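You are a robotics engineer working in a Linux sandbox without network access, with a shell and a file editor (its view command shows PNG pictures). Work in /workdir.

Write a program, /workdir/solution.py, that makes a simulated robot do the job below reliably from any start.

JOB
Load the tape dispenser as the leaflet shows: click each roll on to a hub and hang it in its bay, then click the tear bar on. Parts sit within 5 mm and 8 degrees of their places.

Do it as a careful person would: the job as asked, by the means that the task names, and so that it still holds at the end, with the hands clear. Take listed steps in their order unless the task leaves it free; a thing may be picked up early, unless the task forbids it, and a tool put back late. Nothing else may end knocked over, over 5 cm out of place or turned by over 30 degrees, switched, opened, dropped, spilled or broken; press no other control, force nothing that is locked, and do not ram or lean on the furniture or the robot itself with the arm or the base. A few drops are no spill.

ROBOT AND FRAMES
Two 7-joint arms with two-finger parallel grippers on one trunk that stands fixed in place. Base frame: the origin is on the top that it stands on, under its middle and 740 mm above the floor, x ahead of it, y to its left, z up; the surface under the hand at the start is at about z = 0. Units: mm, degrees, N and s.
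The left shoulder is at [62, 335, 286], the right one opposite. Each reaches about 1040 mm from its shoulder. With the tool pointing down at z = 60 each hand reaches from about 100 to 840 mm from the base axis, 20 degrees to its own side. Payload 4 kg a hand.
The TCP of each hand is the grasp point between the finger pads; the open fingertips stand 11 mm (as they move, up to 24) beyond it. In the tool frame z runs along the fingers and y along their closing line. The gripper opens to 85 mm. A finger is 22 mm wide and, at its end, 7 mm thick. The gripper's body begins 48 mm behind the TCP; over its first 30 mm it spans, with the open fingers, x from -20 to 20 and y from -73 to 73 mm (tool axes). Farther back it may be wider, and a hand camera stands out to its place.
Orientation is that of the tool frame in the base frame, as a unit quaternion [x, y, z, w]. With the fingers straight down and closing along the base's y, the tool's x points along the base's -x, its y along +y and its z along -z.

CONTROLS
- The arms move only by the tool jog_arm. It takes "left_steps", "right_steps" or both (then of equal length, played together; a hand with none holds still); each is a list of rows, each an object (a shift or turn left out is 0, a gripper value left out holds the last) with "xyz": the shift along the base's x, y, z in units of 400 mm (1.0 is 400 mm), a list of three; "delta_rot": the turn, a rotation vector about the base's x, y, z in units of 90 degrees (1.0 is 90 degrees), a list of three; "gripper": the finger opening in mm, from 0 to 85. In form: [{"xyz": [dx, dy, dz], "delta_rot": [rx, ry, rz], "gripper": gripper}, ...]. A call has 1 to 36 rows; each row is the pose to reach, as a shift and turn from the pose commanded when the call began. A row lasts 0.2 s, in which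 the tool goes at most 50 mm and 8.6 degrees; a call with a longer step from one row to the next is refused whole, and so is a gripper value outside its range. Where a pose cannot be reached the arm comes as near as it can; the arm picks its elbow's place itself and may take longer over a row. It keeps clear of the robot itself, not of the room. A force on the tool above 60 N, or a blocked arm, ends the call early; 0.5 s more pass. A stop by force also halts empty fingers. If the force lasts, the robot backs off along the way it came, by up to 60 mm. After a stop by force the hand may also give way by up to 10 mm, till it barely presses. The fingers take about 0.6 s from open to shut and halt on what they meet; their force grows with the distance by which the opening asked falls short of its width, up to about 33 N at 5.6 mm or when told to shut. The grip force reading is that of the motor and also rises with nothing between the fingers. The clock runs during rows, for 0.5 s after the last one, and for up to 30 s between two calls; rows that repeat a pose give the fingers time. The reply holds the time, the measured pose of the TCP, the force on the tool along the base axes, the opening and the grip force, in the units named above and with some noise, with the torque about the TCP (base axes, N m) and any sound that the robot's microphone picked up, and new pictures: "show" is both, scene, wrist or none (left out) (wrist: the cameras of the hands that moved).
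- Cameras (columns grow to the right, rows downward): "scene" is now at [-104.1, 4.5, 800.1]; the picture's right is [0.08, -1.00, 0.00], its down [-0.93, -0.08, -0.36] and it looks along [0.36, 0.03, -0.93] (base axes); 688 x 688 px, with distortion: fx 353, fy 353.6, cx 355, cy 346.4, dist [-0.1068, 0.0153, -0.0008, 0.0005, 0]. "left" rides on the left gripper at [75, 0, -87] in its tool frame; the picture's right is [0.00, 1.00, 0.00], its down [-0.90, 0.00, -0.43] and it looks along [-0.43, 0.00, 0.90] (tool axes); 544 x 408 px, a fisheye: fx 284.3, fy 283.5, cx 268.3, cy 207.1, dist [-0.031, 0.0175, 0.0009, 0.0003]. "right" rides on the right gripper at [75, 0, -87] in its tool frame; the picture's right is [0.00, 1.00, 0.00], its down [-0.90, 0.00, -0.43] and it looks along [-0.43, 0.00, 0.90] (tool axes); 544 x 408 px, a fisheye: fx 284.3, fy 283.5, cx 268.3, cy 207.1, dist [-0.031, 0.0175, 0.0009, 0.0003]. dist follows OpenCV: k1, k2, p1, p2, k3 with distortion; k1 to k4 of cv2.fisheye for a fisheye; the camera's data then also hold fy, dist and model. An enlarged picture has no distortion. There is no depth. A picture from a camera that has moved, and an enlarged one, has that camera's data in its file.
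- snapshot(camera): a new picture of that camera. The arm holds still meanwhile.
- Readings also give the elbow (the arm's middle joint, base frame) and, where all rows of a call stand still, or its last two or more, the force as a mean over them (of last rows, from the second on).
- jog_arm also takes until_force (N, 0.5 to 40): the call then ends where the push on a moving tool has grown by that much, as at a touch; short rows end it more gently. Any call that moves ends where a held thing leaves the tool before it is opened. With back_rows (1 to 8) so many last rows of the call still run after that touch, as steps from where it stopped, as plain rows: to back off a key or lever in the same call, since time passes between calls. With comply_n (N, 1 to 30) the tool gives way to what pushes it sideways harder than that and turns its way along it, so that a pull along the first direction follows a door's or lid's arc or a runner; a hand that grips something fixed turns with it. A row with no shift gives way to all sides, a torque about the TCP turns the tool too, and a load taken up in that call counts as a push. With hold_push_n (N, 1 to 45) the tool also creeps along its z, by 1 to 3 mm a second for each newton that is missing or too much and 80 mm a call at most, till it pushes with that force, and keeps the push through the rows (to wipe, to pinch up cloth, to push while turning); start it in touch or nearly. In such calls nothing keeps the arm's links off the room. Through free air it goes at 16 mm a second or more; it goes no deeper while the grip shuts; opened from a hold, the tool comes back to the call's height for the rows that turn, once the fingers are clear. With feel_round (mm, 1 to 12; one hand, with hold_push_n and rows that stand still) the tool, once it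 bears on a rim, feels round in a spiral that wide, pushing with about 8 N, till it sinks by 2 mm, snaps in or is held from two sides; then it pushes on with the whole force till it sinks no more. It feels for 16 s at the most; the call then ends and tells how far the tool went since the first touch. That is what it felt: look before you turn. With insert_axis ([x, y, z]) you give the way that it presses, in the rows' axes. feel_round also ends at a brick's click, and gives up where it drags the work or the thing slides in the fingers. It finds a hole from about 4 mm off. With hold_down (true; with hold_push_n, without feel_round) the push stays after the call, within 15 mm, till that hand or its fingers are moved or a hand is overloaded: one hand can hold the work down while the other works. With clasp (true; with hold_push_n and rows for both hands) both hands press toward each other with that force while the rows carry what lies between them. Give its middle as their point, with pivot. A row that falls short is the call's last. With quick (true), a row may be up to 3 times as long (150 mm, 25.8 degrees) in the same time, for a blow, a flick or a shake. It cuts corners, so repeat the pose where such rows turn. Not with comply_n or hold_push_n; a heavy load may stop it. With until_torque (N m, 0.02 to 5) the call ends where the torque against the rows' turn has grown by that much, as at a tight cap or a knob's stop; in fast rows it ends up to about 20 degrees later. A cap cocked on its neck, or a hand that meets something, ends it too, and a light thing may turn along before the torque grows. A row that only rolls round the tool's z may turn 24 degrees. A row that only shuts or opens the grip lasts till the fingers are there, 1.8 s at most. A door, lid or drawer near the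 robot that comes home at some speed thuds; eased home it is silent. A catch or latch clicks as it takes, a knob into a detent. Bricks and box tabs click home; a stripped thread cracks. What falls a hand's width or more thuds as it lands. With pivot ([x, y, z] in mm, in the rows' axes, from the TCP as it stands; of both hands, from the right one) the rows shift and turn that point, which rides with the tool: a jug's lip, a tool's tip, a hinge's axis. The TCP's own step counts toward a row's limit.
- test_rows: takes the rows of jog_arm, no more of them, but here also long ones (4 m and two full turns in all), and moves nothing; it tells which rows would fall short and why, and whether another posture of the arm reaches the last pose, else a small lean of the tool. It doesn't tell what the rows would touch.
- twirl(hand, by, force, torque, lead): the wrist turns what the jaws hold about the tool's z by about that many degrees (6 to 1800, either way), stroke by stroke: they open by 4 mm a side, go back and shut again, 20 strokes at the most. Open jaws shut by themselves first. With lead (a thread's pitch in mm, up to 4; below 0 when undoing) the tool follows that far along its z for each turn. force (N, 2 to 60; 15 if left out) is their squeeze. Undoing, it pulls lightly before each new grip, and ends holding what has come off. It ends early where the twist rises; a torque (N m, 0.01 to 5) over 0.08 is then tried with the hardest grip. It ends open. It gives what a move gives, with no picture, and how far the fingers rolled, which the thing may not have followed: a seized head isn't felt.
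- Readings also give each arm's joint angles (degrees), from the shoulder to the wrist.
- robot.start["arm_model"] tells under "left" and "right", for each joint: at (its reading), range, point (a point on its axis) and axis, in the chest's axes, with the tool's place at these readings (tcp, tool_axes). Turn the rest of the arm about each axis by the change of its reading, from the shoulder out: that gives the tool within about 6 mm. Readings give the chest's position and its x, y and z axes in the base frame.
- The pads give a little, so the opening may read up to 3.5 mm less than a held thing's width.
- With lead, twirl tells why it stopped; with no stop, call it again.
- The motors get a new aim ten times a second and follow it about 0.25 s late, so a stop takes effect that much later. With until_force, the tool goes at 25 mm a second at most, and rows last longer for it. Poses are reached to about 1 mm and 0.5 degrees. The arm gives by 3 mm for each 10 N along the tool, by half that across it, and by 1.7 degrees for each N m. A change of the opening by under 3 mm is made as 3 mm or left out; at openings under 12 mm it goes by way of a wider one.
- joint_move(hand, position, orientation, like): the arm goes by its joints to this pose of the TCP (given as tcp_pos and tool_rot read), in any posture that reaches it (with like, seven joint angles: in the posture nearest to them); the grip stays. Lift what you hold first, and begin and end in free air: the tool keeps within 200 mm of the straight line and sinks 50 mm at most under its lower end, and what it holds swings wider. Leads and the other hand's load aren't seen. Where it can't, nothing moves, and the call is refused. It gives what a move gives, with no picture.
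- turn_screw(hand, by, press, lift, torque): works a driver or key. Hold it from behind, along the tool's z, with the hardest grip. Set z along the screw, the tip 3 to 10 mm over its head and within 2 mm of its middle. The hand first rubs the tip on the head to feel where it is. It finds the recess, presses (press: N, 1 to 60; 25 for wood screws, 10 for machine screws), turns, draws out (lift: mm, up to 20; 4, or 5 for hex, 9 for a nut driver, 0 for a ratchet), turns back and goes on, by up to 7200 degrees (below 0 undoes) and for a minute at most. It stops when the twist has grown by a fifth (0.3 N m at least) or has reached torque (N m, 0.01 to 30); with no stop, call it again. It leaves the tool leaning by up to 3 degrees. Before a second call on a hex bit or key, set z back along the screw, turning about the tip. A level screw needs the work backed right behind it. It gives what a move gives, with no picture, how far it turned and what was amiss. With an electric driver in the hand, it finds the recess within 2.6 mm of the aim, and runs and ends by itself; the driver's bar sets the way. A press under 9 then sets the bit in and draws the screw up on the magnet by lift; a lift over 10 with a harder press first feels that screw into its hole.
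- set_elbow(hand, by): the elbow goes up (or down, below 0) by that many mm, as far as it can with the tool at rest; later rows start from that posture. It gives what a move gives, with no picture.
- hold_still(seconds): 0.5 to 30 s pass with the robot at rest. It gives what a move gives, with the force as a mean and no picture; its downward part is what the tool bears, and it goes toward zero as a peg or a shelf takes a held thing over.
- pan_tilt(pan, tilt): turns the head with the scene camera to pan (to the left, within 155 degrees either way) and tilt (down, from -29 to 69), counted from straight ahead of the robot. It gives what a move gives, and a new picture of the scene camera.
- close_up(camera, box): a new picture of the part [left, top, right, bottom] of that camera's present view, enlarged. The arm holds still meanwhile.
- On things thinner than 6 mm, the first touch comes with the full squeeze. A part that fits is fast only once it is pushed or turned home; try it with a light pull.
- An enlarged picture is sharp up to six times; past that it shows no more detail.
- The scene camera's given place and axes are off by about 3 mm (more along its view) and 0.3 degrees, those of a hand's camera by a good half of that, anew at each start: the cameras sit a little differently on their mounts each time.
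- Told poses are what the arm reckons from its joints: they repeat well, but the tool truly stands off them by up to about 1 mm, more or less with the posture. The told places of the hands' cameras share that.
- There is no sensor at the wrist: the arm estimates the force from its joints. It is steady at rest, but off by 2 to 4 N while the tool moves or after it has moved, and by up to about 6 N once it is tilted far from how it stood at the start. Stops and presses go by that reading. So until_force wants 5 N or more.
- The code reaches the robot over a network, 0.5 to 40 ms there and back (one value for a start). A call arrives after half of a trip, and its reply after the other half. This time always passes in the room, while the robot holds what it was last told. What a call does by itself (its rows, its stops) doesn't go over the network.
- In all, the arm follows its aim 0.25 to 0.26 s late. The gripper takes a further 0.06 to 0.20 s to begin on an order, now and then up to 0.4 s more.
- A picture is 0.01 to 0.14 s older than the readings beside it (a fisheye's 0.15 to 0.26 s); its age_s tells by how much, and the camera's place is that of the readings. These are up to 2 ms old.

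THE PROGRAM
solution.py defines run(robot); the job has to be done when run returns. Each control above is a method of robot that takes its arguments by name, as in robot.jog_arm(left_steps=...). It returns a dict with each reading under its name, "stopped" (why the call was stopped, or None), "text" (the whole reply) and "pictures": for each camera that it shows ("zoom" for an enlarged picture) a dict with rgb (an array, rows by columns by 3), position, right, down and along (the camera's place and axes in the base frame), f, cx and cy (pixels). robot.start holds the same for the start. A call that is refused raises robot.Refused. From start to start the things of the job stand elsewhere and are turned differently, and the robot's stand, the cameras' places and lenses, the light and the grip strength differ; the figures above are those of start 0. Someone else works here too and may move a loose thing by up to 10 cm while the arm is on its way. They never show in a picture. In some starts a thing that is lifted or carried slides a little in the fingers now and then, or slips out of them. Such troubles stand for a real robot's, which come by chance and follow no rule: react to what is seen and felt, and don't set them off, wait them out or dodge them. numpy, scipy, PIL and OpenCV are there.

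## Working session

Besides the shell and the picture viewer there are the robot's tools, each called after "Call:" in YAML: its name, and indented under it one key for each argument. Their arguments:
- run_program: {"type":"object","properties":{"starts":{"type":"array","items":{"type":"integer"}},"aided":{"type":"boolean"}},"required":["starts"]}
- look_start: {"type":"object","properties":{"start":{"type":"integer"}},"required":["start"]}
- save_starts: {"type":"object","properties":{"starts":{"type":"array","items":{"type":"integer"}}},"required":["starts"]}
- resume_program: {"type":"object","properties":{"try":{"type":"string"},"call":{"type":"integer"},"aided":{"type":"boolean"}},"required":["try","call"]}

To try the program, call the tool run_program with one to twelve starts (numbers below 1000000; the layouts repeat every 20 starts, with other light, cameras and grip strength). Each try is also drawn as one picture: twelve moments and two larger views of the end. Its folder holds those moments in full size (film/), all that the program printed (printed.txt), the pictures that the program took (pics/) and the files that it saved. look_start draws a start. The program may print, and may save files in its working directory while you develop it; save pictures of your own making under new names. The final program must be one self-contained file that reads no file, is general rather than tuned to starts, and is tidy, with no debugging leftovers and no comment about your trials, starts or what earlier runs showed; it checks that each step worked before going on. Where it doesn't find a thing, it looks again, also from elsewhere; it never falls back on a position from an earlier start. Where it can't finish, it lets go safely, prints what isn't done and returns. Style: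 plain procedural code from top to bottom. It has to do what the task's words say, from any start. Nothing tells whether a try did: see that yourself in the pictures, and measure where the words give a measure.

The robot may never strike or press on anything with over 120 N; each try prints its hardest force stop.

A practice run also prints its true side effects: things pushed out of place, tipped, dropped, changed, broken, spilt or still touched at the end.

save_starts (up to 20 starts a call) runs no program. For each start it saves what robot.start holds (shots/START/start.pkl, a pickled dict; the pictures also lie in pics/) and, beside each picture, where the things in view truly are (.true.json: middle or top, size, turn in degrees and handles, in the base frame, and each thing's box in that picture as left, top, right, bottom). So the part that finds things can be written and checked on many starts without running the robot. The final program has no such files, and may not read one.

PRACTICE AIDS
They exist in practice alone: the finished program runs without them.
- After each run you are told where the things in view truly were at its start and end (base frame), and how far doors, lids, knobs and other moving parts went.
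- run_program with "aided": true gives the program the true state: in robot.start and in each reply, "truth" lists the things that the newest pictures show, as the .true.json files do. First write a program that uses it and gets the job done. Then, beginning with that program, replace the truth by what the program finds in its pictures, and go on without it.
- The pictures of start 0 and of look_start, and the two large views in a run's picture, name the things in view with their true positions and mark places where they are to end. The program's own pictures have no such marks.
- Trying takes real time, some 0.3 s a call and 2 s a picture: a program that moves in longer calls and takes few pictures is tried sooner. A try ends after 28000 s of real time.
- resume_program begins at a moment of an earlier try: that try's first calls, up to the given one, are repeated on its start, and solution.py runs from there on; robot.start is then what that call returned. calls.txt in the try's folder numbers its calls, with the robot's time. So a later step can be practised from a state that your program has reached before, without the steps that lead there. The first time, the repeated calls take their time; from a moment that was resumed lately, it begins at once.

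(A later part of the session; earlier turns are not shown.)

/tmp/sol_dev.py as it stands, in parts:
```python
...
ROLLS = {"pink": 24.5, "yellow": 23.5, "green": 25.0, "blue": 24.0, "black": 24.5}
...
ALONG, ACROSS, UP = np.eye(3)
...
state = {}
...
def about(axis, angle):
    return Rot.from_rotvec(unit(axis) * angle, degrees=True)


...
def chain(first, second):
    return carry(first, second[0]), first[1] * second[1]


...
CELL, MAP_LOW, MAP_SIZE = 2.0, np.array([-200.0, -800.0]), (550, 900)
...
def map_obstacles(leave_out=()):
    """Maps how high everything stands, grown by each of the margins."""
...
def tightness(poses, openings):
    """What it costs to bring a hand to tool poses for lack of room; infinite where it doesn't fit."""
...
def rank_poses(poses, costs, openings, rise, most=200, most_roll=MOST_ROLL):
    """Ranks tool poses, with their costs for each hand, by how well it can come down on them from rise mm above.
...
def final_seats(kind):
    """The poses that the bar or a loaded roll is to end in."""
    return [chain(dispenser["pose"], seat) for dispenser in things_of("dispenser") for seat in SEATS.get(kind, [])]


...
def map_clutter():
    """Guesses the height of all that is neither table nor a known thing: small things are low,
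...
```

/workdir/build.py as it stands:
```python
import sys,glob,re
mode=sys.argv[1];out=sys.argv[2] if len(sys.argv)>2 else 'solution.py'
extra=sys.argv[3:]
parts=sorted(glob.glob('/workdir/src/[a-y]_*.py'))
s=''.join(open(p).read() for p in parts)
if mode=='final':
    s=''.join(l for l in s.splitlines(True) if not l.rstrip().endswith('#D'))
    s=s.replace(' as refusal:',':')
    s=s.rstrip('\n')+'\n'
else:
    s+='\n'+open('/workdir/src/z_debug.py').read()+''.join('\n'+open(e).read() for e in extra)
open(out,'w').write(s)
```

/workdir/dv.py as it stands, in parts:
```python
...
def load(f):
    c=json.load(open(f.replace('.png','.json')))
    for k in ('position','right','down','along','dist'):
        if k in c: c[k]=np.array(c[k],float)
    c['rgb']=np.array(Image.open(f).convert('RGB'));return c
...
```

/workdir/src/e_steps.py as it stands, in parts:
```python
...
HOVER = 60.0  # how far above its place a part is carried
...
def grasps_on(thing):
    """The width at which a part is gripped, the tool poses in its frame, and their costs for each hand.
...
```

View /workdir/runs/026_start69/film.png

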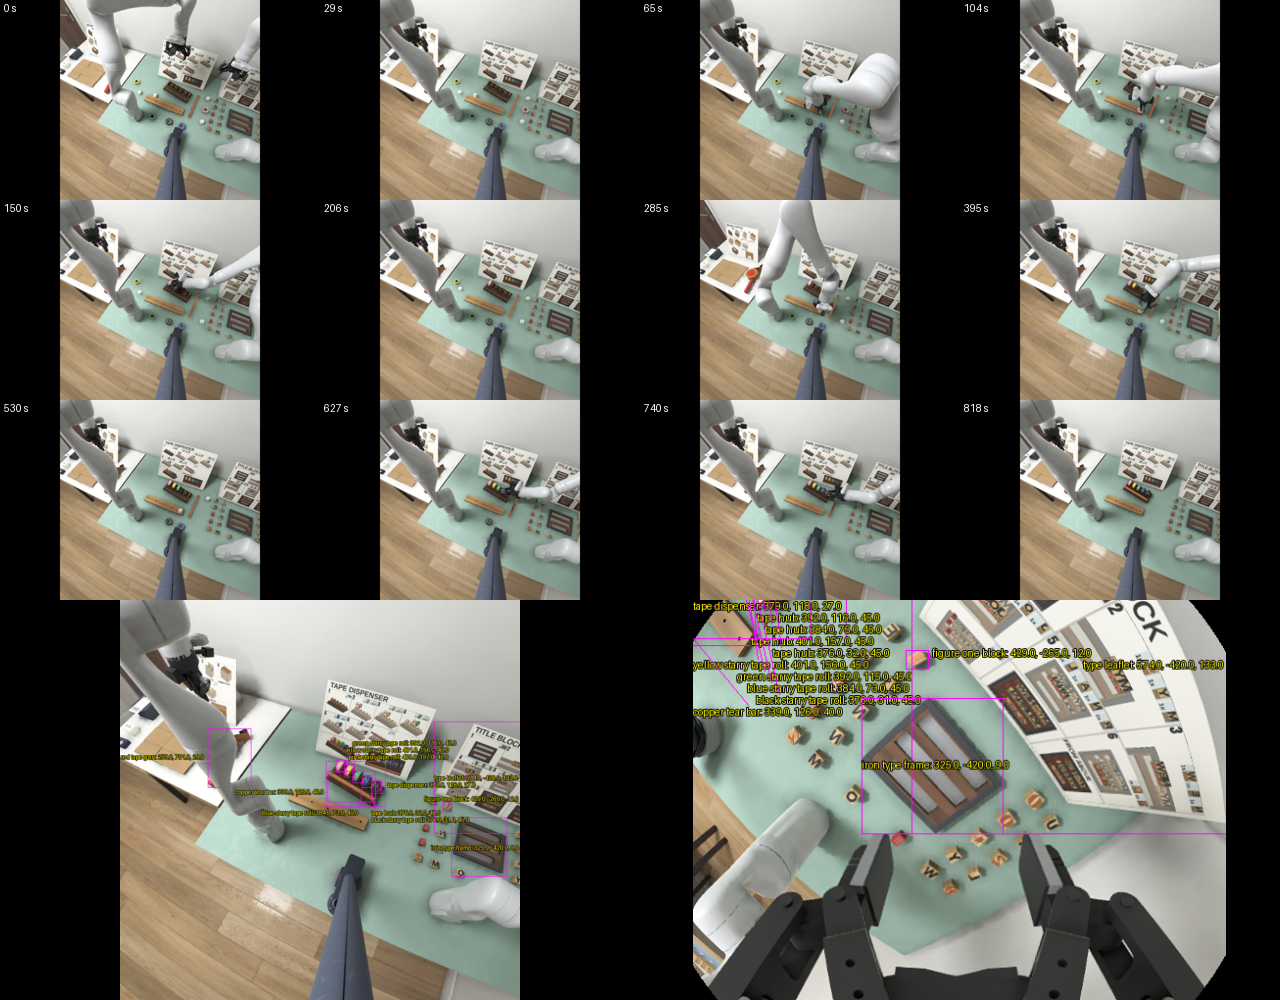

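Call:
run_program:
  starts: [70,71,72,73,74,75,76,77,78,79]

```text
start 70: the program ran to its end; ended at 941 s after 648 calls; force stops 0; side effects: none; picture: runs/027_start70/film.png
truly, at the start (base frame, mm): tape dispenser middle [412.0, 320.0, 27.0], turned -91.0 degrees; tape hub middle [142.0, 415.0, 19.0], turned 18.0 degrees; tape hub middle [231.0, 555.0, 19.0], turned 158.0 degrees; tape hub middle [311.0, 509.0, 19.0], turned 48.0 degrees; tape hub middle [203.0, 52.0, 19.0], turned -61.0 degrees; tape hub middle [224.0, 352.0, 18.0], turned 100.0 degrees; pink starry tape roll middle [397.0, 136.0, 10.0], turned -62.0 degrees; yellow starry tape roll middle [135.0, 583.0, 10.0], turned 75.0 degrees; green starry tape roll middle [386.0, 642.0, 10.0], turned -110.0 degrees; blue starry tape roll middle [163.0, 230.0, 10.0], turned 93.0 degrees; black starry tape roll middle [382.0, 523.0, 10.0], turned 169.0 degrees; copper tear bar middle [419.0, 52.0, 6.0], turned 4.0 degrees; tape leaflet middle [588.0, 351.0, 133.0], turned -88.0 degrees; red line lock middle [355.0, -52.0, 10.0], turned -90.0 degrees; letter r block middle [417.0, -52.0, 12.0], turned -90.0 degrees; red line lock middle [293.0, -52.0, 10.0], turned -90.0 degrees
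truly, at the end (base frame, mm): tape dispenser middle [412.0, 319.0, 27.0], turned -91.0 degrees; tape hub middle [426.0, 277.0, 45.0], turned 179.0 degrees; tape hub middle [425.0, 236.0, 45.0], turned 179.0 degrees; tape hub middle [427.0, 362.0, 45.0], turned 179.0 degrees; tape hub middle [426.0, 320.0, 45.0], turned 179.0 degrees; tape hub middle [427.0, 402.0, 45.0], turned 179.0 degrees; pink starry tape roll middle [427.0, 401.0, 45.0], turned -1.0 degrees; yellow starry tape roll middle [427.0, 360.0, 45.0], turned 179.0 degrees; green starry tape roll middle [426.0, 319.0, 45.0], turned 179.0 degrees; blue starry tape roll middle [426.0, 276.0, 45.0], turned -1.0 degrees; black starry tape roll middle [425.0, 235.0, 45.0], turned 179.0 degrees; copper tear bar middle [372.0, 320.0, 40.0], turned 89.0 degrees; type leaflet middle [624.0, -270.0, 133.0], turned -90.0 degrees; iron type frame middle [375.0, -270.0, 9.0], turned -90.0 degrees; red tape gun middle [309.0, 851.0, 29.0], turned 10.0 degrees; letter o block middle [235.0, -210.0, 12.0], turned -85.0 degrees
Looking again, as the blue is not where it was.
Looking again, as the black loaded won't go into its seat.
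The dispenser is loaded.

start 71: the program ran to its end; ended at 866 s after 591 calls; force stops 0; side effects: none; picture: runs/027_start71/film.png
truly, at the start (base frame, mm): tape dispenser middle [385.0, 197.0, 27.0], turned -88.0 degrees; tape hub middle [220.0, 483.0, 19.0], turned 11.0 degrees; tape hub middle [168.0, 422.0, 18.0], turned -6.0 degrees; tape hub middle [110.0, 152.0, 19.0], turned 137.0 degrees; tape hub middle [125.0, 27.0, 19.0], turned -90.0 degrees; tape hub middle [211.0, 48.0, 19.0], turned -150.0 degrees; pink starry tape roll middle [286.0, 151.0, 10.0], turned -169.0 degrees; yellow starry tape roll middle [315.0, 460.0, 10.0], turned -121.0 degrees; green starry tape roll middle [78.0, 440.0, 10.0], turned -156.0 degrees; blue starry tape roll middle [245.0, -39.0, 10.0], turned -134.0 degrees; black starry tape roll middle [402.0, 471.0, 10.0], turned 107.0 degrees; copper tear bar middle [319.0, 32.0, 6.0], turned 7.0 degrees; letter r block middle [367.0, -102.0, 12.0], turned -90.0 degrees; letter e block middle [429.0, -102.0, 12.0], turned -92.0 degrees; tape leaflet middle [565.0, 193.0, 133.0], turned -87.0 degrees; red line lock middle [305.0, -102.0, 10.0], turned -90.0 degrees
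truly, at the end (base frame, mm): tape dispenser middle [385.0, 197.0, 27.0], turned -88.0 degrees; tape hub middle [398.0, 238.0, 45.0], turned 2.0 degrees; tape hub middle [397.0, 282.0, 45.0], turned -178.0 degrees; tape hub middle [400.0, 155.0, 45.0], turned -179.0 degrees; tape hub middle [402.0, 113.0, 45.0], turned 2.0 degrees; tape hub middle [400.0, 197.0, 45.0], turned 2.0 degrees; pink starry tape roll middle [397.0, 281.0, 45.0], turned 2.0 degrees; yellow starry tape roll middle [398.0, 237.0, 45.0], turned 2.0 degrees; green starry tape roll middle [400.0, 196.0, 45.0], turned -178.0 degrees; blue starry tape roll middle [400.0, 154.0, 45.0], turned 1.0 degrees; black starry tape roll middle [402.0, 112.0, 45.0], turned 1.0 degrees; copper tear bar middle [345.0, 195.0, 40.0], turned -88.0 degrees; type leaflet middle [574.0, -320.0, 133.0], turned -90.0 degrees; iron type frame middle [325.0, -320.0, 9.0], turned -90.0 degrees; red tape gun middle [259.0, 801.0, 29.0], turned 10.0 degrees; figure one block middle [429.0, -165.0, 12.0], turned -100.0 degrees
Looking again, as the hub slipped out of the fingers.
The dispenser is loaded.

start 72: the program ran to its end; ended at 665 s after 521 calls; force stops 0; side effects: none; picture: runs/027_start72/film.png
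truly, at the start (base frame, mm): tape dispenser middle [449.0, 15.0, 27.0], turned -90.0 degrees; tape hub middle [249.0, 249.0, 19.0], turned 3.0 degrees; tape hub middle [356.0, 264.0, 19.0], turned 45.0 degrees; tape hub middle [358.0, -10.0, 19.0], turned 172.0 degrees; tape hub middle [347.0, -155.0, 19.0], turned 47.0 degrees; tape hub middle [484.0, -261.0, 19.0], turned 63.0 degrees; pink starry tape roll middle [425.0, -184.0, 10.0], turned 109.0 degrees; yellow starry tape roll middle [350.0, 143.0, 10.0], turned 148.0 degrees; green starry tape roll middle [349.0, 65.0, 10.0], turned -74.0 degrees; blue starry tape roll middle [153.0, -13.0, 10.0], turned 91.0 degrees; black starry tape roll middle [143.0, 178.0, 10.0], turned -110.0 degrees; copper tear bar middle [206.0, -261.0, 6.0], turned -2.0 degrees; letter e block middle [479.0, -352.0, 12.0], turned -92.0 degrees; letter r block middle [417.0, -352.0, 12.0], turned -90.0 degrees; red line lock middle [355.0, -352.0, 10.0], turned -90.0 degrees; figure one block middle [479.0, -415.0, 12.0], turned -100.0 degrees
truly, at the end (base frame, mm): tape dispenser middle [449.0, 15.0, 27.0], turned -90.0 degrees; tape hub middle [463.0, 15.0, 45.0], turned -180.0 degrees; tape hub middle [463.0, -27.0, 45.0], turned 180.0 degrees; tape hub middle [463.0, 58.0, 45.0], turned 0.0 degrees; tape hub middle [463.0, 100.0, 45.0], turned -180.0 degrees; tape hub middle [463.0, -69.0, 45.0], turned 0.0 degrees; pink starry tape roll middle [463.0, 99.0, 45.0], turned -180.0 degrees; yellow starry tape roll middle [463.0, 56.0, 45.0], turned 0.0 degrees; green starry tape roll middle [463.0, 14.0, 45.0], turned 0.0 degrees; blue starry tape roll middle [463.0, -29.0, 45.0], turned 180.0 degrees; black starry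 tape roll middle [463.0, -70.0, 45.0], turned 0.0 degrees; copper tear bar middle [409.0, 15.0, 40.0], turned -90.0 degrees; red tape gun middle [309.0, 551.0, 29.0], turned 10.0 degrees; letter j block middle [417.0, -415.0, 12.0], turned -90.0 degrees; letter r block middle [417.0, -352.0, 12.0], turned -90.0 degrees; letter n block middle [355.0, -415.0, 12.0], turned -88.0 degrees
truly, parts that move: brown carton right wall turns from 90 (shut) to 0 (open) degrees: 2 at the start, 2 to 2 on the way, 2 at the end; brown carton back wall turns from 90 (shut) to 0 (open) degrees: 178 at the start, 178 to 178 on the way, 178 at the end
The dispenser is loaded.

start 73: the program ran to its end; ended at 767 s after 562 calls; force stops 0; side effects: none; picture: runs/027_start73/film.png
truly, at the start (base frame, mm): tape dispenser middle [388.0, 89.0, 27.0], turned -90.0 degrees; tape hub middle [198.0, 284.0, 19.0], turned -53.0 degrees; tape hub middle [297.0, 102.0, 19.0], turned 72.0 degrees; tape hub middle [208.0, -158.0, 19.0], turned 136.0 degrees; tape hub middle [92.0, 72.0, 19.0], turned 141.0 degrees; tape hub middle [139.0, -93.0, 19.0], turned 53.0 degrees; pink starry tape roll middle [377.0, -127.0, 10.0], turned 26.0 degrees; yellow starry tape roll middle [80.0, 222.0, 10.0], turned 63.0 degrees; green starry tape roll middle [336.0, 251.0, 10.0], turned -14.0 degrees; blue starry tape roll middle [298.0, -96.0, 10.0], turned -83.0 degrees; black starry tape roll middle [257.0, 397.0, 10.0], turned -80.0 degrees; copper tear bar middle [357.0, -231.0, 6.0], turned -20.0 degrees; tape leaflet middle [577.0, 52.0, 133.0], turned -90.0 degrees; type leaflet middle [574.0, -520.0, 133.0], turned -90.0 degrees; figure one block middle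 [429.0, -365.0, 12.0], turned -100.0 degrees; letter e block middle [429.0, -302.0, 12.0], turned -92.0 degrees
truly, at the end (base frame, mm): tape dispenser middle [388.0, 89.0, 27.0], turned -90.0 degrees; tape hub middle [401.0, 130.0, 45.0], turned -180.0 degrees; tape hub middle [401.0, 89.0, 45.0], turned -180.0 degrees; tape hub middle [401.0, 47.0, 45.0], turned -180.0 degrees; tape hub middle [401.0, 5.0, 45.0], turned 0.0 degrees; tape hub middle [401.0, 174.0, 45.0], turned 0.0 degrees; pink starry tape roll middle [401.0, 173.0, 45.0], turned -180.0 degrees; yellow starry tape roll middle [401.0, 129.0, 45.0], turned -180.0 degrees; green starry tape roll middle [401.0, 88.0, 45.0], turned 0.0 degrees; blue starry tape roll middle [402.0, 45.0, 45.0], turned 0.0 degrees; black starry tape roll middle [401.0, 4.0, 45.0], turned 180.0 degrees; copper tear bar middle [348.0, 89.0, 40.0], turned 90.0 degrees; red tape gun middle [259.0, 601.0, 29.0], turned 10.0 degrees; type leaflet middle [574.0, -520.0, 133.0], turned -90.0 degrees; figure one block middle [429.0, -365.0, 12.0], turned -100.0 degrees; letter j block middle [367.0, -365.0, 12.0], turned -90.0 degrees
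truly, parts that move: brown carton back wall turns from 90 (shut) to 0 (open) degrees: 178 at the start, 178 to 178 on the way, 178 at the end; brown carton back top flap turns from 90 (shut) to 0 (open) degrees: 0 at the start, 0 to 0 on the way, 0 at the end
Looking again, as the pink is not where it was.
The dispenser is loaded.

start 74: the program ran to its end; ended at 764 s after 538 calls; force stops 0; side effects: none; picture: runs/027_start74/film.png
truly, at the start (base frame, mm): tape dispenser middle [317.0, 90.0, 27.0], turned -94.0 degrees; tape hub middle [446.0, 357.0, 19.0], turned 152.0 degrees; tape hub middle [267.0, -137.0, 19.0], turned 155.0 degrees; tape hub middle [282.0, -244.0, 18.0], turned 32.0 degrees; tape hub middle [125.0, 119.0, 19.0], turned 18.0 degrees; tape hub middle [152.0, 207.0, 19.0], turned 19.0 degrees; pink starry tape roll middle [149.0, -149.0, 10.0], turned 38.0 degrees; yellow starry tape roll middle [231.0, 305.0, 10.0], turned 130.0 degrees; green starry tape roll middle [403.0, 249.0, 10.0], turned -94.0 degrees; blue starry tape roll middle [364.0, -86.0, 10.0], turned -129.0 degrees; black starry tape roll middle [25.0, 232.0, 10.0], turned 76.0 degrees; copper tear bar middle [219.0, -217.0, 6.0], turned -178.0 degrees; letter e block middle [429.0, -302.0, 12.0], turned -92.0 degrees; figure one block middle [429.0, -365.0, 12.0], turned -100.0 degrees; tape leaflet middle [579.0, 51.0, 133.0], turned -89.0 degrees; type leaflet middle [574.0, -520.0, 133.0], turned -90.0 degrees
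truly, at the end (base frame, mm): tape dispenser middle [317.0, 90.0, 27.0], turned -94.0 degrees; tape hub middle [324.0, 4.0, 45.0], turned 176.0 degrees; tape hub middle [333.0, 130.0, 45.0], turned -4.0 degrees; tape hub middle [328.0, 46.0, 45.0], turned -4.0 degrees; tape hub middle [330.0, 89.0, 45.0], turned 176.0 degrees; tape hub middle [337.0, 173.0, 45.0], turned 176.0 degrees; pink starry tape roll middle [337.0, 172.0, 45.0], turned 176.0 degrees; yellow starry tape roll middle [333.0, 129.0, 45.0], turned 176.0 degrees; green starry tape roll middle [330.0, 88.0, 45.0], turned -180.0 degrees; blue starry tape roll middle [327.0, 45.0, 45.0], turned 176.0 degrees; black starry tape roll middle [324.0, 3.0, 45.0], turned 176.0 degrees; copper tear bar middle [277.0, 93.0, 40.0], turned -94.0 degrees; red tape gun middle [259.0, 601.0, 29.0], turned 10.0 degrees; type leaflet middle [574.0, -520.0, 133.0], turned -90.0 degrees; figure one block middle [429.0, -365.0, 12.0], turned -100.0 degrees; letter j block middle [367.0, -365.0, 12.0], turned -90.0 degrees
truly, parts that move: brown carton back wall turns from 90 (shut) to 0 (open) degrees: 178 at the start, 178 to 178 on the way, 178 at the end; brown carton back top flap turns from 90 (shut) to 0 (open) degrees: 0 at the start, 0 to 0 on the way, 0 at the end
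The dispenser is loaded.

start 75: the program ran to its end; ended at 1258 s after 855 calls; force stops 0; side effects: none; picture: runs/027_start75/film.png
truly, at the start (base frame, mm): tape dispenser middle [445.0, 13.0, 27.0], turned -84.0 degrees; tape hub middle [298.0, 96.0, 26.0], turned 78.0 degrees; tape hub middle [132.0, -149.0, 19.0], turned -62.0 degrees; tape hub middle [255.0, -191.0, 19.0], turned 140.0 degrees; tape hub middle [332.0, -86.0, 19.0], turned -171.0 degrees; tape hub middle [196.0, 30.0, 19.0], turned 132.0 degrees; pink starry tape roll middle [337.0, -255.0, 10.0], turned 46.0 degrees; yellow starry tape roll middle [72.0, 188.0, 10.0], turned 13.0 degrees; green starry tape roll middle [357.0, 306.0, 10.0], turned 131.0 degrees; blue starry tape roll middle [414.0, -159.0, 10.0], turned -58.0 degrees; black starry tape roll middle [379.0, 203.0, 10.0], turned -103.0 degrees; copper tear bar middle [118.0, 28.0, 6.0], turned 108.0 degrees; tape leaflet middle [624.0, -19.0, 133.0], turned -90.0 degrees; figure one block middle [479.0, -415.0, 12.0], turned -100.0 degrees; type leaflet middle [624.0, -570.0, 133.0], turned -90.0 degrees; letter e block middle [479.0, -352.0, 12.0], turned -92.0 degrees
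truly, at the end (base frame, mm): tape dispenser middle [445.0, 13.0, 27.0], turned -84.0 degrees; tape hub middle [449.0, 99.0, 45.0], turned 6.0 degrees; tape hub middle [467.0, -69.0, 45.0], turned -174.0 degrees; tape hub middle [463.0, -27.0, 45.0], turned 6.0 degrees; tape hub middle [454.0, 56.0, 45.0], turned -174.0 degrees; tape hub middle [458.0, 15.0, 45.0], turned 6.0 degrees; pink starry tape roll middle [449.0, 98.0, 45.0], turned 6.0 degrees; yellow starry tape roll middle [454.0, 55.0, 45.0], turned 6.0 degrees; green starry tape roll middle [459.0, 14.0, 45.0], turned 6.0 degrees; blue starry tape roll middle [463.0, -28.0, 45.0], turned -174.0 degrees; black starry tape roll middle [468.0, -70.0, 45.0], turned 6.0 degrees; copper tear bar middle [405.0, 9.0, 40.0], turned -84.0 degrees; red tape gun middle [309.0, 551.0, 29.0], turned 10.0 degrees; letter j block middle [417.0, -415.0, 12.0], turned -90.0 degrees; letter r block middle [417.0, -352.0, 12.0], turned -90.0 degrees; letter n block middle [355.0, -415.0, 12.0], turned -88.0 degrees
truly, parts that move: brown carton right wall turns from 90 (shut) to 0 (open) degrees: 2 at the start, 2 to 2 on the way, 2 at the end; brown carton back wall turns from 90 (shut) to 0 (open) degrees: 178 at the start, 178 to 178 on the way, 178 at the end
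Looking again, as the hub is not where it was.
Looking again, as there is no room to take the bar.
Looking again, as there is no room to take the bar.
Looking again, as there is no room to take the bar.
Looking again, as there is no room to take the bar.
Looking again, as there is no room to take the bar.
Looking again, as there is no room to take the bar.
Looking again, as there is no room to take the bar.
The dispenser is loaded.

start 76: the program ran to its end; ended at 703 s after 540 calls; force stops 0; side effects: none; picture: runs/027_start76/film.png
truly, at the start (base frame, mm): tape dispenser middle [375.0, 116.0, 27.0], turned -92.0 degrees; tape hub middle [170.0, 84.0, 19.0], turned -33.0 degrees; tape hub middle [168.0, 204.0, 19.0], turned 130.0 degrees; tape hub middle [372.0, 415.0, 19.0], turned -152.0 degrees; tape hub middle [152.0, 284.0, 19.0], turned -3.0 degrees; tape hub middle [156.0, -27.0, 19.0], turned -144.0 degrees; pink starry tape roll middle [445.0, -48.0, 10.0], turned 153.0 degrees; yellow starry tape roll middle [253.0, 367.0, 10.0], turned -154.0 degrees; green starry tape roll middle [387.0, 345.0, 10.0], turned -16.0 degrees; blue starry tape roll middle [527.0, -144.0, 10.0], turned -31.0 degrees; black starry tape roll middle [476.0, 426.0, 10.0], turned -19.0 degrees; copper tear bar middle [298.0, -115.0, 6.0], turned 0.0 degrees; tape leaflet middle [618.0, 121.0, 133.0], turned -90.0 degrees; letter e block middle [479.0, -252.0, 12.0], turned -92.0 degrees; letter r block middle [417.0, -252.0, 12.0], turned -90.0 degrees; figure one block middle [479.0, -315.0, 12.0], turned -100.0 degrees
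truly, at the end (base frame, mm): tape dispenser middle [375.0, 116.0, 27.0], turned -92.0 degrees; tape hub middle [393.0, 200.0, 45.0], turned -2.0 degrees; tape hub middle [391.0, 158.0, 45.0], turned 178.0 degrees; tape hub middle [386.0, 32.0, 45.0], turned 178.0 degrees; tape hub middle [388.0, 73.0, 45.0], turned 178.0 degrees; tape hub middle [389.0, 117.0, 45.0], turned 178.0 degrees; pink starry tape roll middle [393.0, 199.0, 45.0], turned 178.0 degrees; yellow starry tape roll middle [391.0, 157.0, 45.0], turned 178.0 degrees; green starry tape roll middle [389.0, 115.0, 45.0], turned 178.0 degrees; blue starry tape roll middle [388.0, 72.0, 45.0], turned -2.0 degrees; black starry tape roll middle [386.0, 31.0, 45.0], turned 178.0 degrees; copper tear bar middle [335.0, 118.0, 40.0], turned 88.0 degrees; red tape gun middle [309.0, 651.0, 29.0], turned 10.0 degrees; type leaflet middle [624.0, -470.0, 133.0], turned -90.0 degrees; letter j block middle [417.0, -315.0, 12.0], turned -90.0 degrees; letter n block middle [355.0, -315.0, 12.0], turned -88.0 degrees
truly, parts that move: brown carton right wall turns from 90 (shut) to 0 (open) degrees: 2 at the start, 2 to 2 on the way, 2 at the end; brown carton right top flap turns from 90 (shut) to 0 (open) degrees: -0 at the start, -0 to -0 on the way, -0 at the end
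The dispenser is loaded.

start 77: the program ran to its end; ended at 715 s after 550 calls; force stops 0; side effects: none; picture: runs/027_start77/film.png
truly, at the start (base frame, mm): tape dispenser middle [456.0, 35.0, 27.0], turned -93.0 degrees; tape hub middle [142.0, 203.0, 19.0], turned 55.0 degrees; tape hub middle [358.0, 197.0, 19.0], turned 16.0 degrees; tape hub middle [199.0, 314.0, 19.0], turned -164.0 degrees; tape hub middle [161.0, -157.0, 19.0], turned 122.0 degrees; tape hub middle [341.0, 95.0, 19.0], turned 73.0 degrees; pink starry tape roll middle [437.0, -293.0, 10.0], turned 18.0 degrees; yellow starry tape roll middle [184.0, -6.0, 10.0], turned -155.0 degrees; green starry tape roll middle [343.0, 282.0, 10.0], turned -165.0 degrees; blue starry tape roll middle [349.0, -286.0, 10.0], turned -48.0 degrees; black starry tape roll middle [166.0, 121.0, 10.0], turned -117.0 degrees; copper tear bar middle [386.0, -194.0, 6.0], turned -13.0 degrees; tape leaflet middle [624.0, 20.0, 133.0], turned -90.0 degrees; letter e block middle [479.0, -352.0, 12.0], turned -92.0 degrees; letter r block middle [417.0, -352.0, 12.0], turned -90.0 degrees; hub holder middle [265.0, 20.0, 8.0], turned -90.0 degrees
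truly, at the end (base frame, mm): tape dispenser middle [456.0, 35.0, 27.0], turned -93.0 degrees; tape hub middle [468.0, -8.0, 45.0], turned 177.0 degrees; tape hub middle [472.0, 77.0, 45.0], turned 177.0 degrees; tape hub middle [465.0, -50.0, 45.0], turned -3.0 degrees; tape hub middle [470.0, 35.0, 45.0], turned -3.0 degrees; tape hub middle [474.0, 118.0, 45.0], turned 177.0 degrees; pink starry tape roll middle [474.0, 117.0, 45.0], turned 175.0 degrees; yellow starry tape roll middle [472.0, 76.0, 45.0], turned -3.0 degrees; green starry tape roll middle [470.0, 34.0, 45.0], turned -3.0 degrees; blue starry tape roll middle [468.0, -9.0, 45.0], turned 177.0 degrees; black starry tape roll middle [465.0, -51.0, 45.0], turned -3.0 degrees; copper tear bar middle [416.0, 37.0, 40.0], turned -93.0 degrees; red tape gun middle [309.0, 551.0, 29.0], turned 10.0 degrees; letter j block middle [417.0, -415.0, 12.0], turned -90.0 degrees; letter r block middle [417.0, -352.0, 12.0], turned -90.0 degrees; letter n block middle [355.0, -415.0, 12.0], turned -88.0 degrees
truly, parts that move: brown carton right wall turns from 90 (shut) to 0 (open) degrees: 2 at the start, 2 to 2 on the way, 2 at the end; brown carton back wall turns from 90 (shut) to 0 (open) degrees: 178 at the start, 178 to 178 on the way, 178 at the end
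Looking again, as the blue is not where it was.
The dispenser is loaded.

start 78: the program ran to its end; ended at 718 s after 550 calls; force stops 0; side effects: none; picture: runs/027_start78/film.png
truly, at the start (base frame, mm): tape dispenser middle [370.0, 65.0, 27.0], turned -94.0 degrees; tape hub middle [399.0, 394.0, 19.0], turned -129.0 degrees; tape hub middle [131.0, 95.0, 19.0], turned 18.0 degrees; tape hub middle [209.0, 257.0, 19.0], turned -153.0 degrees; tape hub middle [283.0, -130.0, 19.0], turned 66.0 degrees; tape hub middle [196.0, -148.0, 19.0], turned -79.0 degrees; pink starry tape roll middle [174.0, -37.0, 10.0], turned -82.0 degrees; yellow starry tape roll middle [126.0, 210.0, 10.0], turned 178.0 degrees; green starry tape roll middle [429.0, 231.0, 10.0], turned 98.0 degrees; blue starry tape roll middle [455.0, -104.0, 10.0], turned -117.0 degrees; black starry tape roll middle [318.0, 313.0, 10.0], turned -107.0 degrees; copper tear bar middle [355.0, -175.0, 6.0], turned 0.0 degrees; tape leaflet middle [623.0, 31.0, 133.0], turned -90.0 degrees; letter r block middle [417.0, -302.0, 12.0], turned -90.0 degrees; letter e block middle [479.0, -302.0, 12.0], turned -92.0 degrees; red line lock middle [355.0, -302.0, 10.0], turned -90.0 degrees
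truly, at the end (base frame, mm): tape dispenser middle [370.0, 65.0, 27.0], turned -94.0 degrees; tape hub middle [378.0, -19.0, 45.0], turned -4.0 degrees; tape hub middle [381.0, 21.0, 45.0], turned -4.0 degrees; tape hub middle [390.0, 148.0, 45.0], turned -4.0 degrees; tape hub middle [388.0, 106.0, 45.0], turned 175.0 degrees; tape hub middle [385.0, 64.0, 45.0], turned 175.0 degrees; pink starry tape roll middle [390.0, 147.0, 45.0], turned 176.0 degrees; yellow starry tape roll middle [387.0, 105.0, 45.0], turned 175.0 degrees; green starry tape roll middle [384.0, 63.0, 45.0], turned 175.0 degrees; blue starry tape roll middle [381.0, 20.0, 45.0], turned 176.0 degrees; black starry tape roll middle [378.0, -20.0, 45.0], turned 176.0 degrees; copper tear bar middle [330.0, 68.0, 40.0], turned -94.0 degrees; red tape gun middle [309.0, 601.0, 29.0], turned 10.0 degrees; letter j block middle [417.0, -365.0, 12.0], turned -90.0 degrees; letter n block middle [355.0, -365.0, 12.0], turned -88.0 degrees; figure one block middle [479.0, -365.0, 12.0], turned -100.0 degrees
truly, parts that move: brown carton back wall turns from 90 (shut) to 0 (open) degrees: 178 at the start, 178 to 178 on the way, 178 at the end; brown carton right top flap turns from 90 (shut) to 0 (open) degrees: -0 at the start, -0 to -0 on the way, -0 at the end
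The dispenser is loaded.

start 79: the program ran to its end; ended at 772 s after 594 calls; force stops 0; side effects: none; picture: runs/027_start79/film.png
truly, at the start (base frame, mm): tape dispenser middle [422.0, -19.0, 27.0], turned -96.0 degrees; tape hub middle [230.0, 363.0, 19.0], turned -63.0 degrees; tape hub middle [450.0, 250.0, 19.0], turned 121.0 degrees; tape hub middle [181.0, 29.0, 19.0], turned -127.0 degrees; tape hub middle [189.0, 219.0, 19.0], turned -32.0 degrees; tape hub middle [309.0, -286.0, 19.0], turned 124.0 degrees; pink starry tape roll middle [413.0, -229.0, 10.0], turned -139.0 degrees; yellow starry tape roll middle [127.0, 128.0, 10.0], turned -36.0 degrees; green starry tape roll middle [376.0, 267.0, 10.0], turned -7.0 degrees; blue starry tape roll middle [163.0, -74.0, 10.0], turned 145.0 degrees; black starry tape roll middle [354.0, 175.0, 10.0], turned -74.0 degrees; copper tear bar middle [160.0, -213.0, 6.0], turned -15.0 degrees; tape leaflet middle [616.0, 31.0, 133.0], turned -90.0 degrees; letter e block middle [479.0, -352.0, 12.0], turned -92.0 degrees; letter r block middle [417.0, -352.0, 12.0], turned -90.0 degrees; red line lock middle [355.0, -352.0, 10.0], turned -90.0 degrees
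truly, at the end (base frame, mm): tape dispenser middle [422.0, -19.0, 27.0], turned -96.0 degrees; tape hub middle [427.0, -104.0, 45.0], turned -6.0 degrees; tape hub middle [432.0, -62.0, 45.0], turned 174.0 degrees; tape hub middle [445.0, 64.0, 45.0], turned 174.0 degrees; tape hub middle [441.0, 22.0, 45.0], turned -6.0 degrees; tape hub middle [436.0, -20.0, 45.0], turned 174.0 degrees; pink starry tape roll middle [445.0, 63.0, 45.0], turned -6.0 degrees; yellow starry tape roll middle [441.0, 21.0, 45.0], turned -6.0 degrees; green starry tape roll middle [436.0, -21.0, 45.0], turned -6.0 degrees; blue starry tape roll middle [431.0, -63.0, 45.0], turned 174.0 degrees; black starry tape roll middle [427.0, -105.0, 45.0], turned -6.0 degrees; copper tear bar middle [383.0, -15.0, 40.0], turned 84.0 degrees; red tape gun middle [309.0, 551.0, 29.0], turned 10.0 degrees; letter j block middle [417.0, -415.0, 12.0], turned -90.0 degrees; letter r block middle [417.0, -352.0, 12.0], turned -90.0 degrees; letter n block middle [355.0, -415.0, 12.0], turned -88.0 degrees
truly, parts that move: brown carton right wall turns from 90 (shut) to 0 (open) degrees: 2 at the start, 2 to 2 on the way, 2 at the end; brown carton back wall turns from 90 (shut) to 0 (open) degrees: 178 at the start, 178 to 178 on the way, 178 at the end; brown carton back bottom flap turns from 90 (shut) to 0 (open) degrees: 0 at the start, 0 to 0 on the way, 0 at the end
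Looking again, as the blue slipped out of the fingers.
Looking again, as the bar slipped out of the fingers.
The dispenser is loaded.
```

```bash
cd /workdir && awk '/^STEP bar held None/{c++} c==1' runs/025_start55/log.txt | head -9 | cut -c1-220; grep -h "^   bar" runs/025_start55/log.txt; cat mkres.py x_res.py; sed -n '1,3p' runs/027_start75/calls.txt | cut -c1-200; awk '{print $1,$2,$3,$4,$5,$6}' runs/027_start75/calls.txt | sed -n '500,560p' | cut -c1-60 | paste - - - | head -30
```

```text
STEP bar held None
onward {'left': [4.2, 5.6, 5.2, 7.4, 6.9, 10.9, 9.1], 'right': [3.6, 4.5, 5.0, 6.1, 6.6, 8.4, 8.4]}
ranked 5 [(34.8, 'left', 13), (36.6, 'left', 10), (36.8, 'left', 10)] [ 51.  65. -49.  84.  25.  94. 146.]
    794.0 joint r [404.7, -390.0, 367.8] [-130.1, -0.1, 0.2] F [-0.1, 0.6, -0.5] g 60.0 j [-10, 5, 0, 90, 0, 85, 60] like [-10, 5, 0, 90, 0, 85, 60]   
    797.1 joint l [406.7, 266.8, 210.9] [54.1, 8.4, 27.3] F [-0.9, -1.1, 0.9] g 34.8 j [-2, 35, -24, 87, 13, 90, 103] like [-1, 35, -23, 87, 12, 89, 103]   
    800.1 joint l [123.2, 14.4, 89.7] [-71.5, 46.5, 0.3] F [-0.2, -0.3, 0.6] g 34.8 j [50, 65, -50, 84, 26, 94, 145] like [51, 65, -49, 84, 25, 94, 146]   
    801.0 jog_a l [123.2, 13.2, 89.8] [-71.2, 46.5, 0.3] F [-0.8, -0.7, -0.1] g 27.5   
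SEE 163 locate bar [118.1  27.2   5.5] tilt 0.0 toward 39 yaw 108.0 share 0.95
    802.5 jog_a l [122.8, 14.9, 53.7] [-72.4, 44.7, -0.4] F [-1.0, -0.8, 1.7] g 27.5   
   bar [114.   24.8   7.5] tilt 1.1 toward -71 yaw 108.4 
   bar [119.   26.9   7.7] tilt 1.2 toward -71 yaw 108.5 
   bar [119.1  26.8   8. ] tilt 1.4 toward -71 yaw 108.5 
   bar [119.1  26.8   8. ] tilt 1.4 toward -71 yaw 108.5 
   bar [403.8   8.4  39.5] tilt 0.1 toward -153 yaw -83.7 
import sys,pickle,json,subprocess
start,n,yaw=int(sys.argv[1]),int(sys.argv[2]),float(sys.argv[3]);more=sys.argv[4:]
am=json.dumps(pickle.load(open(f'shots/{start}/start.pkl','rb'))['arm_model'],default=lambda a:a.tolist()).replace("false","False")
open('x_res.py','w').write(f'''
_run, _survey = run, survey
def run(robot):
    robot.start.setdefault("arm_model", {am})
    robot.start["pictures"] = {{c: robot.snapshot(camera=c)["pictures"][c] for c in ("scene", "left", "right")}}
    _run(robot)
def survey(needed):
    if "resumed" not in state:
        state["resumed"] = 1
        state["clicked"] |= set(list(ROLLS)[:{n}]) | set({more}); state["placed"] |= {{c + " loaded" for c in list(ROLLS)[:{n}]}}
        state["heading"] = about(UP, {yaw})
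        needed = needed_kinds()
    _survey(needed)
''')
subprocess.run('python3 build.py dev solution.py x_res.py',shell=True)

_run, _survey = run, survey
def run(robot):
    robot.start.setdefault("arm_model", {"left": {"at": [-52.75, 34.03, -90.83, 89.1, 34.07, 91.16, 142.39], "range": [[-175.0, 175.0], [-126.0, 126.0], [-175.0, 175.0], [2.0, 145.0], [-175.0, 175.0], [-117.0, 117.0], [-175.0, 175.0]], "point": [[60.0, 330.0, -128.3], [55.7, 333.3, 0.0], [121.9, 430.8, 174.4], [189.9, 520.4, 352.3], [352.1, 389.6, 360.2], [436.1, 325.1, 362.5], [436.2, 325.0, 195.0]], "axis": [[0.0, 0.0, -1.0], [-0.796, 0.6053, 0.0], [0.3388, 0.4455, 0.8287], [0.513, 0.6509, -0.5596], [0.7939, -0.6077, 0.0211], [0.6078, 0.7941, 0.0006], [0.0009, 0.0, -1.0]], "slides": [False, False, False, False, False, False, False], "tcp": [436.3, 325.0, 53.0], "tool_axes": [[-1.0, -0.0032, -0.0009], [-0.0032, 1.0, 0.0], [0.0009, 0.0, -1.0]]}, "right": {"at": [-1.0, 21.98, -36.68, 95.73, 14.06, 66.98, 140.77], "range": [[-175.0, 175.0], [-126.0, 126.0], [-175.0, 175.0], [2.0, 145.0], [-175.0, 175.0], [-117.0, 117.0], [-175.0, 175.0]], "point": [[60.0, -330.0, -128.3], [59.9, -335.4, 0.0], [138.5, -343.1, 195.1], [213.8, -339.3, 391.6], [358.9, -212.8, 311.5], [434.3, -151.0, 270.1], [434.2, -150.9, 102.6]], "axis": [[0.0, 0.0, 1.0], [0.0174, 0.9998, 0.0], [-0.3742, 0.0065, -0.9273], [-0.5399, 0.8115, 0.2236], [-0.7128, -0.5821, 0.3912], [-0.6325, 0.7746, 0.0], [0.0001, 0.0001, 1.0]], "slides": [False, False, False, False, False, False, False], "tcp": [434.2, -150.9, -39.4], "tool_axes": [[-1.0, -0.0002, 0.0001], [-0.0002, 1.0, -0.0001], [-0.0001, -0.0001, -1.0]]}})
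    robot.start["pictures"] = {c: robot.snapshot(camera=c)["pictures"][c] for c in ("scene", "left", "right")}
    _run(robot)
def survey(needed):
    if "resumed" not in state:
        state["resumed"] = 1
        state["clicked"] |= set(list(ROLLS)[:4]) | set([]); state["placed"] |= {c + " loaded" for c in list(ROLLS)[:4]}
        state["heading"] = about(UP, -94.0)
        needed = needed_kinds()
    _survey(needed)
1 2.8 s joint_move
2 5.4 s joint_move
3 16.4 s joint_move
500 674.7 s jog_arm  	501 676.6 s jog_arm  	502 676.6 s close_up  
503 680.6 s joint_move  	504 683.6 s joint_move  	505 686.5 s joint_move  
506 686.6 s test_rows  	507 687.5 s jog_arm  	508 687.5 s close_up  
509 690.9 s joint_move  	510 693.9 s joint_move  	511 697.2 s joint_move  
512 700.5 s joint_move  	513 700.5 s test_rows  	514 701.5 s hold_still  
515 701.6 s close_up  	516 705.0 s joint_move  	517 708.3 s joint_move  
518 711.5 s joint_move  	519 714.4 s joint_move  	520 714.4 s test_rows  
521 715.2 s jog_arm  	522 715.2 s close_up  	523 718.5 s joint_move  
524 721.5 s joint_move  	525 724.8 s joint_move  	526 728.1 s joint_move  
527 728.1 s test_rows  	528 729.2 s hold_still  	529 729.2 s close_up  
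530 732.6 s joint_move  	531 735.9 s joint_move  	532 736.9 s hold_still  
533 737.0 s snapshot  	534 739.7 s close_up  	535 744.3 s close_up  
536 747.1 s close_up  	537 747.5 s close_up  	538 747.8 s close_up  
539 748.0 s close_up  	540 748.2 s close_up  	541 748.5 s close_up  
542 748.7 s close_up  	543 748.9 s snapshot  	544 752.5 s joint_move  
545 755.4 s joint_move  	546 755.5 s test_rows  	547 756.2 s jog_arm  
548 756.2 s close_up  	549 759.5 s joint_move  	550 762.7 s joint_move  
551 766.1 s joint_move  	552 769.4 s joint_move  	553 769.5 s test_rows  
554 770.5 s hold_still  	555 770.5 s close_up  	556 774.0 s joint_move  
557 777.3 s joint_move  	558 780.4 s joint_move  	559 783.4 s joint_move  
560 783.4 s test_rows  		
```

```bash
cd /workdir && cat > t16.py <<'E'
import sys
src=open('dv3.py').read().split("if __name__")[0]
sys.argv=['x'];exec(src)
class R: pass
st=pickle.load(open('shots/15/start.pkl','rb'));rb=R();rb.start=st
state.update({"robot":rb,"reading":st,"things":[],"bare":np.ones(MAP_SIZE,bool),"held":None,"clicked":set(ROLLS),"placed":{c+' loaded' for c in ROLLS},"failed at":[]})
map_clutter()
def scene(bx,by,yaw):
    d=dict(kind='dispenser',pose=(np.array([444.5,12.8,0]),about(UP,-83.8)))
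    bar=dict(kind='bar',pose=(np.array([bx,by,5.4]),about(UP,yaw)))
    state['things']=[d,dict(kind='holder',pose=(np.array([265.,20,0]),about(UP,90))),bar]
    state['things']+=[dict(kind=c+' loaded',pose=final_seats(c+' loaded')[0]) for c in ROLLS]
    return bar
if __name__=='__main__':
  for bx,by,yaw in ((118.1,27.2,108),(116,25,108),(120,29,108),(110,20,100),(100,0,90),(90,0,90),(110,60,120),(180,0,0),(70,150,90)):
    bar=scene(bx,by,yaw);w,g,c=grasps_on(bar);map_obstacles([bar]);P=[chain(bar['pose'],x) for x in g]
    rk=rank_poses(P,c,(w,w+14),HOVER)
    print(bx,by,yaw,'tight ok',np.flatnonzero(np.isfinite(tightness(P,(w,w+14)))).tolist()[:20],'ranked',len(rk),[(round(float(r[0])),r[1][0],int(r[2])) for r in rk[:5]])
E
python3 t16.py; ls runs/027_start75/pics | wc -l; python3 - <<'E'
import json,glob
for f in sorted(glob.glob('/workdir/shots/15/pics/*scene*.true.json')):
    print(str(json.load(open(f)))[:100])
E
```

```text
118.1 27.2 108 tight ok [10, 11, 12, 13] ranked 5 [(46, 'l', 13), (48, 'l', 13), (51, 'l', 10), (51, 'l', 10), (52, 'l', 10)]
116 25 108 tight ok [10, 11, 12, 13] ranked 5 [(46, 'l', 13), (48, 'l', 13), (51, 'l', 10), (52, 'l', 10), (52, 'l', 10)]
120 29 108 tight ok [10, 11, 12, 13] ranked 5 [(46, 'l', 13), (48, 'l', 13), (51, 'l', 10), (51, 'l', 10), (51, 'l', 10)]
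110 20 100 tight ok [] ranked 0 []
100 0 90 tight ok [] ranked 0 []
90 0 90 tight ok [] ranked 0 []
110 60 120 tight ok [7, 8, 10, 11, 12, 13] ranked 10 [(33, 'l', 13), (33, 'l', 13), (38, 'l', 10), (38, 'l', 10), (38, 'r', 7)]
180 0 0 tight ok [0, 1, 3, 4, 5, 7, 8, 11, 12] ranked 52 [(19, 'r', 1), (19, 'r', 1), (19, 'l', 4), (19, 'l', 4), (20, 'r', 1)]
70 150 90 tight ok [0, 1, 4, 5] ranked 9 [(21, 'r', 5), (25, 'r', 5), (25, 'r', 1), (26, 'r', 1), (27, 'l', 5)]
526
{'time_s': 0.0, 'things': [{'name': 'tape dispenser', 'centre': [445.0, 13.0, 27.0], 'size': [228.0,
```

View /workdir/runs/027_start75/film.png

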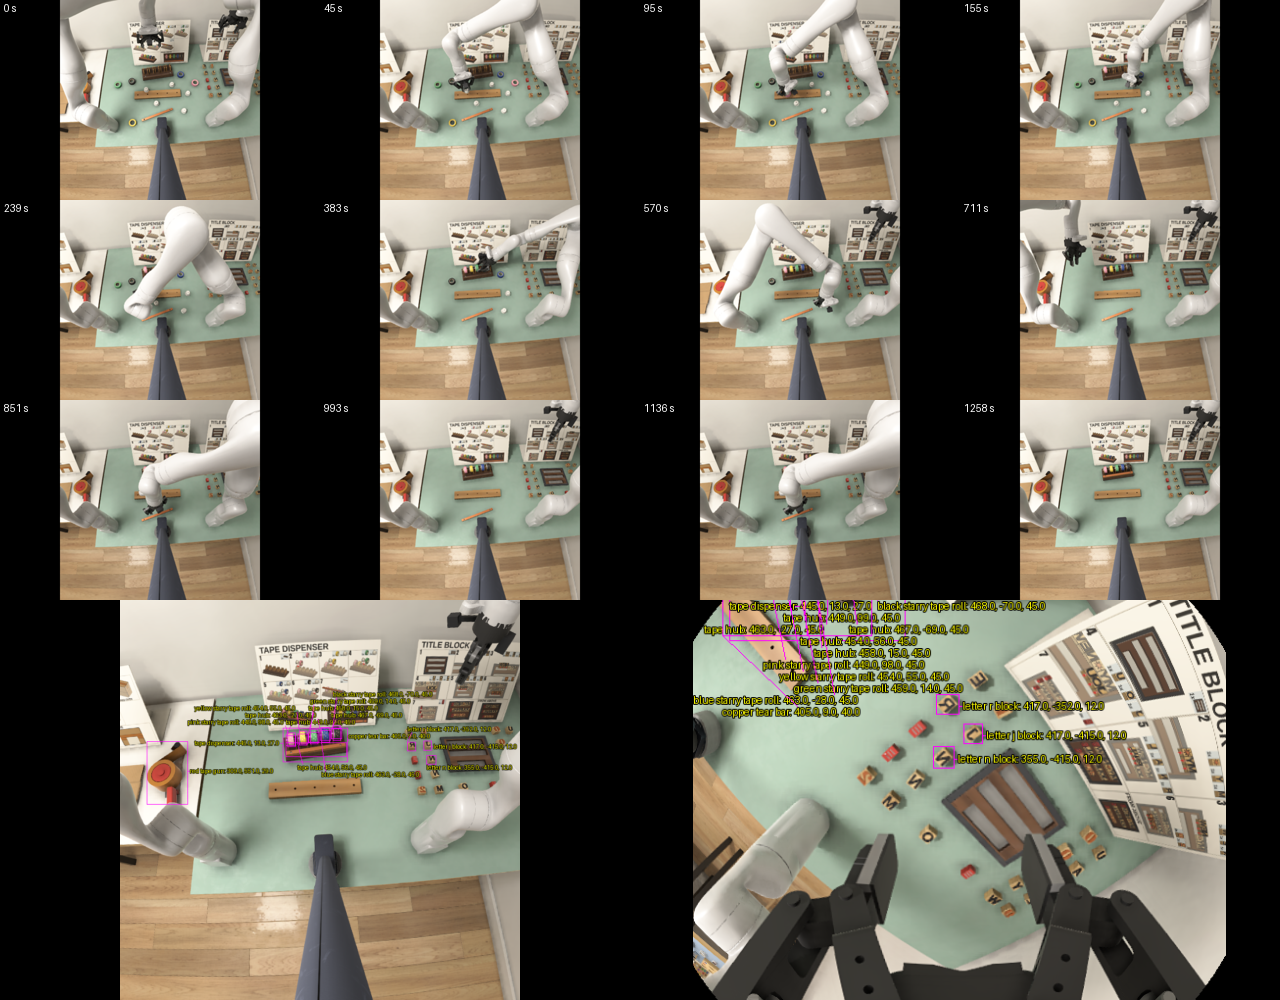

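```bash
cd /workdir && python3 mkres.py 15 5 -83.8 && cat >> solution.py <<'E'

_take = take
def take(thing):
    try:
        _take(thing)
    except Setback as s:
        print("stop:", s); raise SystemExit
E
```

```text
(no output)
```

Call:
resume_program:
  try: "runs/027_start75"
  call: 502

```text
start 75: the program ran to its end; ended at 773 s after 77 calls; force stops 0; side effects: none; picture: runs/028_start75/film.png
truly, at the start (base frame, mm): tape dispenser middle [445.0, 13.0, 27.0], turned -84.0 degrees; tape hub middle [298.0, 96.0, 26.0], turned 78.0 degrees; tape hub middle [132.0, -149.0, 19.0], turned -62.0 degrees; tape hub middle [255.0, -191.0, 19.0], turned 140.0 degrees; tape hub middle [332.0, -86.0, 19.0], turned -171.0 degrees; tape hub middle [196.0, 30.0, 19.0], turned 132.0 degrees; pink starry tape roll middle [337.0, -255.0, 10.0], turned 46.0 degrees; yellow starry tape roll middle [72.0, 188.0, 10.0], turned 13.0 degrees; green starry tape roll middle [357.0, 306.0, 10.0], turned 131.0 degrees; blue starry tape roll middle [414.0, -159.0, 10.0], turned -58.0 degrees; black starry tape roll middle [379.0, 203.0, 10.0], turned -103.0 degrees; copper tear bar middle [118.0, 28.0, 6.0], turned 108.0 degrees; tape leaflet middle [624.0, -19.0, 133.0], turned -90.0 degrees; figure one block middle [479.0, -415.0, 12.0], turned -100.0 degrees; type leaflet middle [624.0, -570.0, 133.0], turned -90.0 degrees; letter e block middle [479.0, -352.0, 12.0], turned -92.0 degrees
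truly, at the end (base frame, mm): tape dispenser middle [445.0, 13.0, 27.0], turned -84.0 degrees; tape hub middle [449.0, 99.0, 45.0], turned 6.0 degrees; tape hub middle [467.0, -69.0, 45.0], turned -174.0 degrees; tape hub middle [463.0, -27.0, 45.0], turned 6.0 degrees; tape hub middle [454.0, 56.0, 45.0], turned -174.0 degrees; tape hub middle [458.0, 15.0, 45.0], turned 6.0 degrees; pink starry tape roll middle [449.0, 98.0, 45.0], turned 6.0 degrees; yellow starry tape roll middle [454.0, 55.0, 45.0], turned 6.0 degrees; green starry tape roll middle [459.0, 14.0, 45.0], turned 6.0 degrees; blue starry tape roll middle [463.0, -28.0, 45.0], turned -174.0 degrees; black starry tape roll middle [467.0, -70.0, 45.0], turned 6.0 degrees; copper tear bar middle [405.0, 9.0, 40.0], turned -84.0 degrees; red tape gun middle [309.0, 551.0, 29.0], turned 10.0 degrees; letter j block middle [417.0, -415.0, 12.0], turned -90.0 degrees; letter r block middle [417.0, -352.0, 12.0], turned -90.0 degrees; letter n block middle [355.0, -415.0, 12.0], turned -88.0 degrees
truly, parts that move: brown carton right bottom flap turns from 90 (shut) to 0 (open) degrees: -0 at the start, -0 to -0 on the way, -0 at the end; brown carton back wall turns from 90 (shut) to 0 (open) degrees: 178 at the start, 178 to 178 on the way, 178 at the end; brown carton right wall turns from 90 (shut) to 0 (open) degrees: 2 at the start, 2 to 2 on the way, 2 at the end
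The dispenser is loaded.
```

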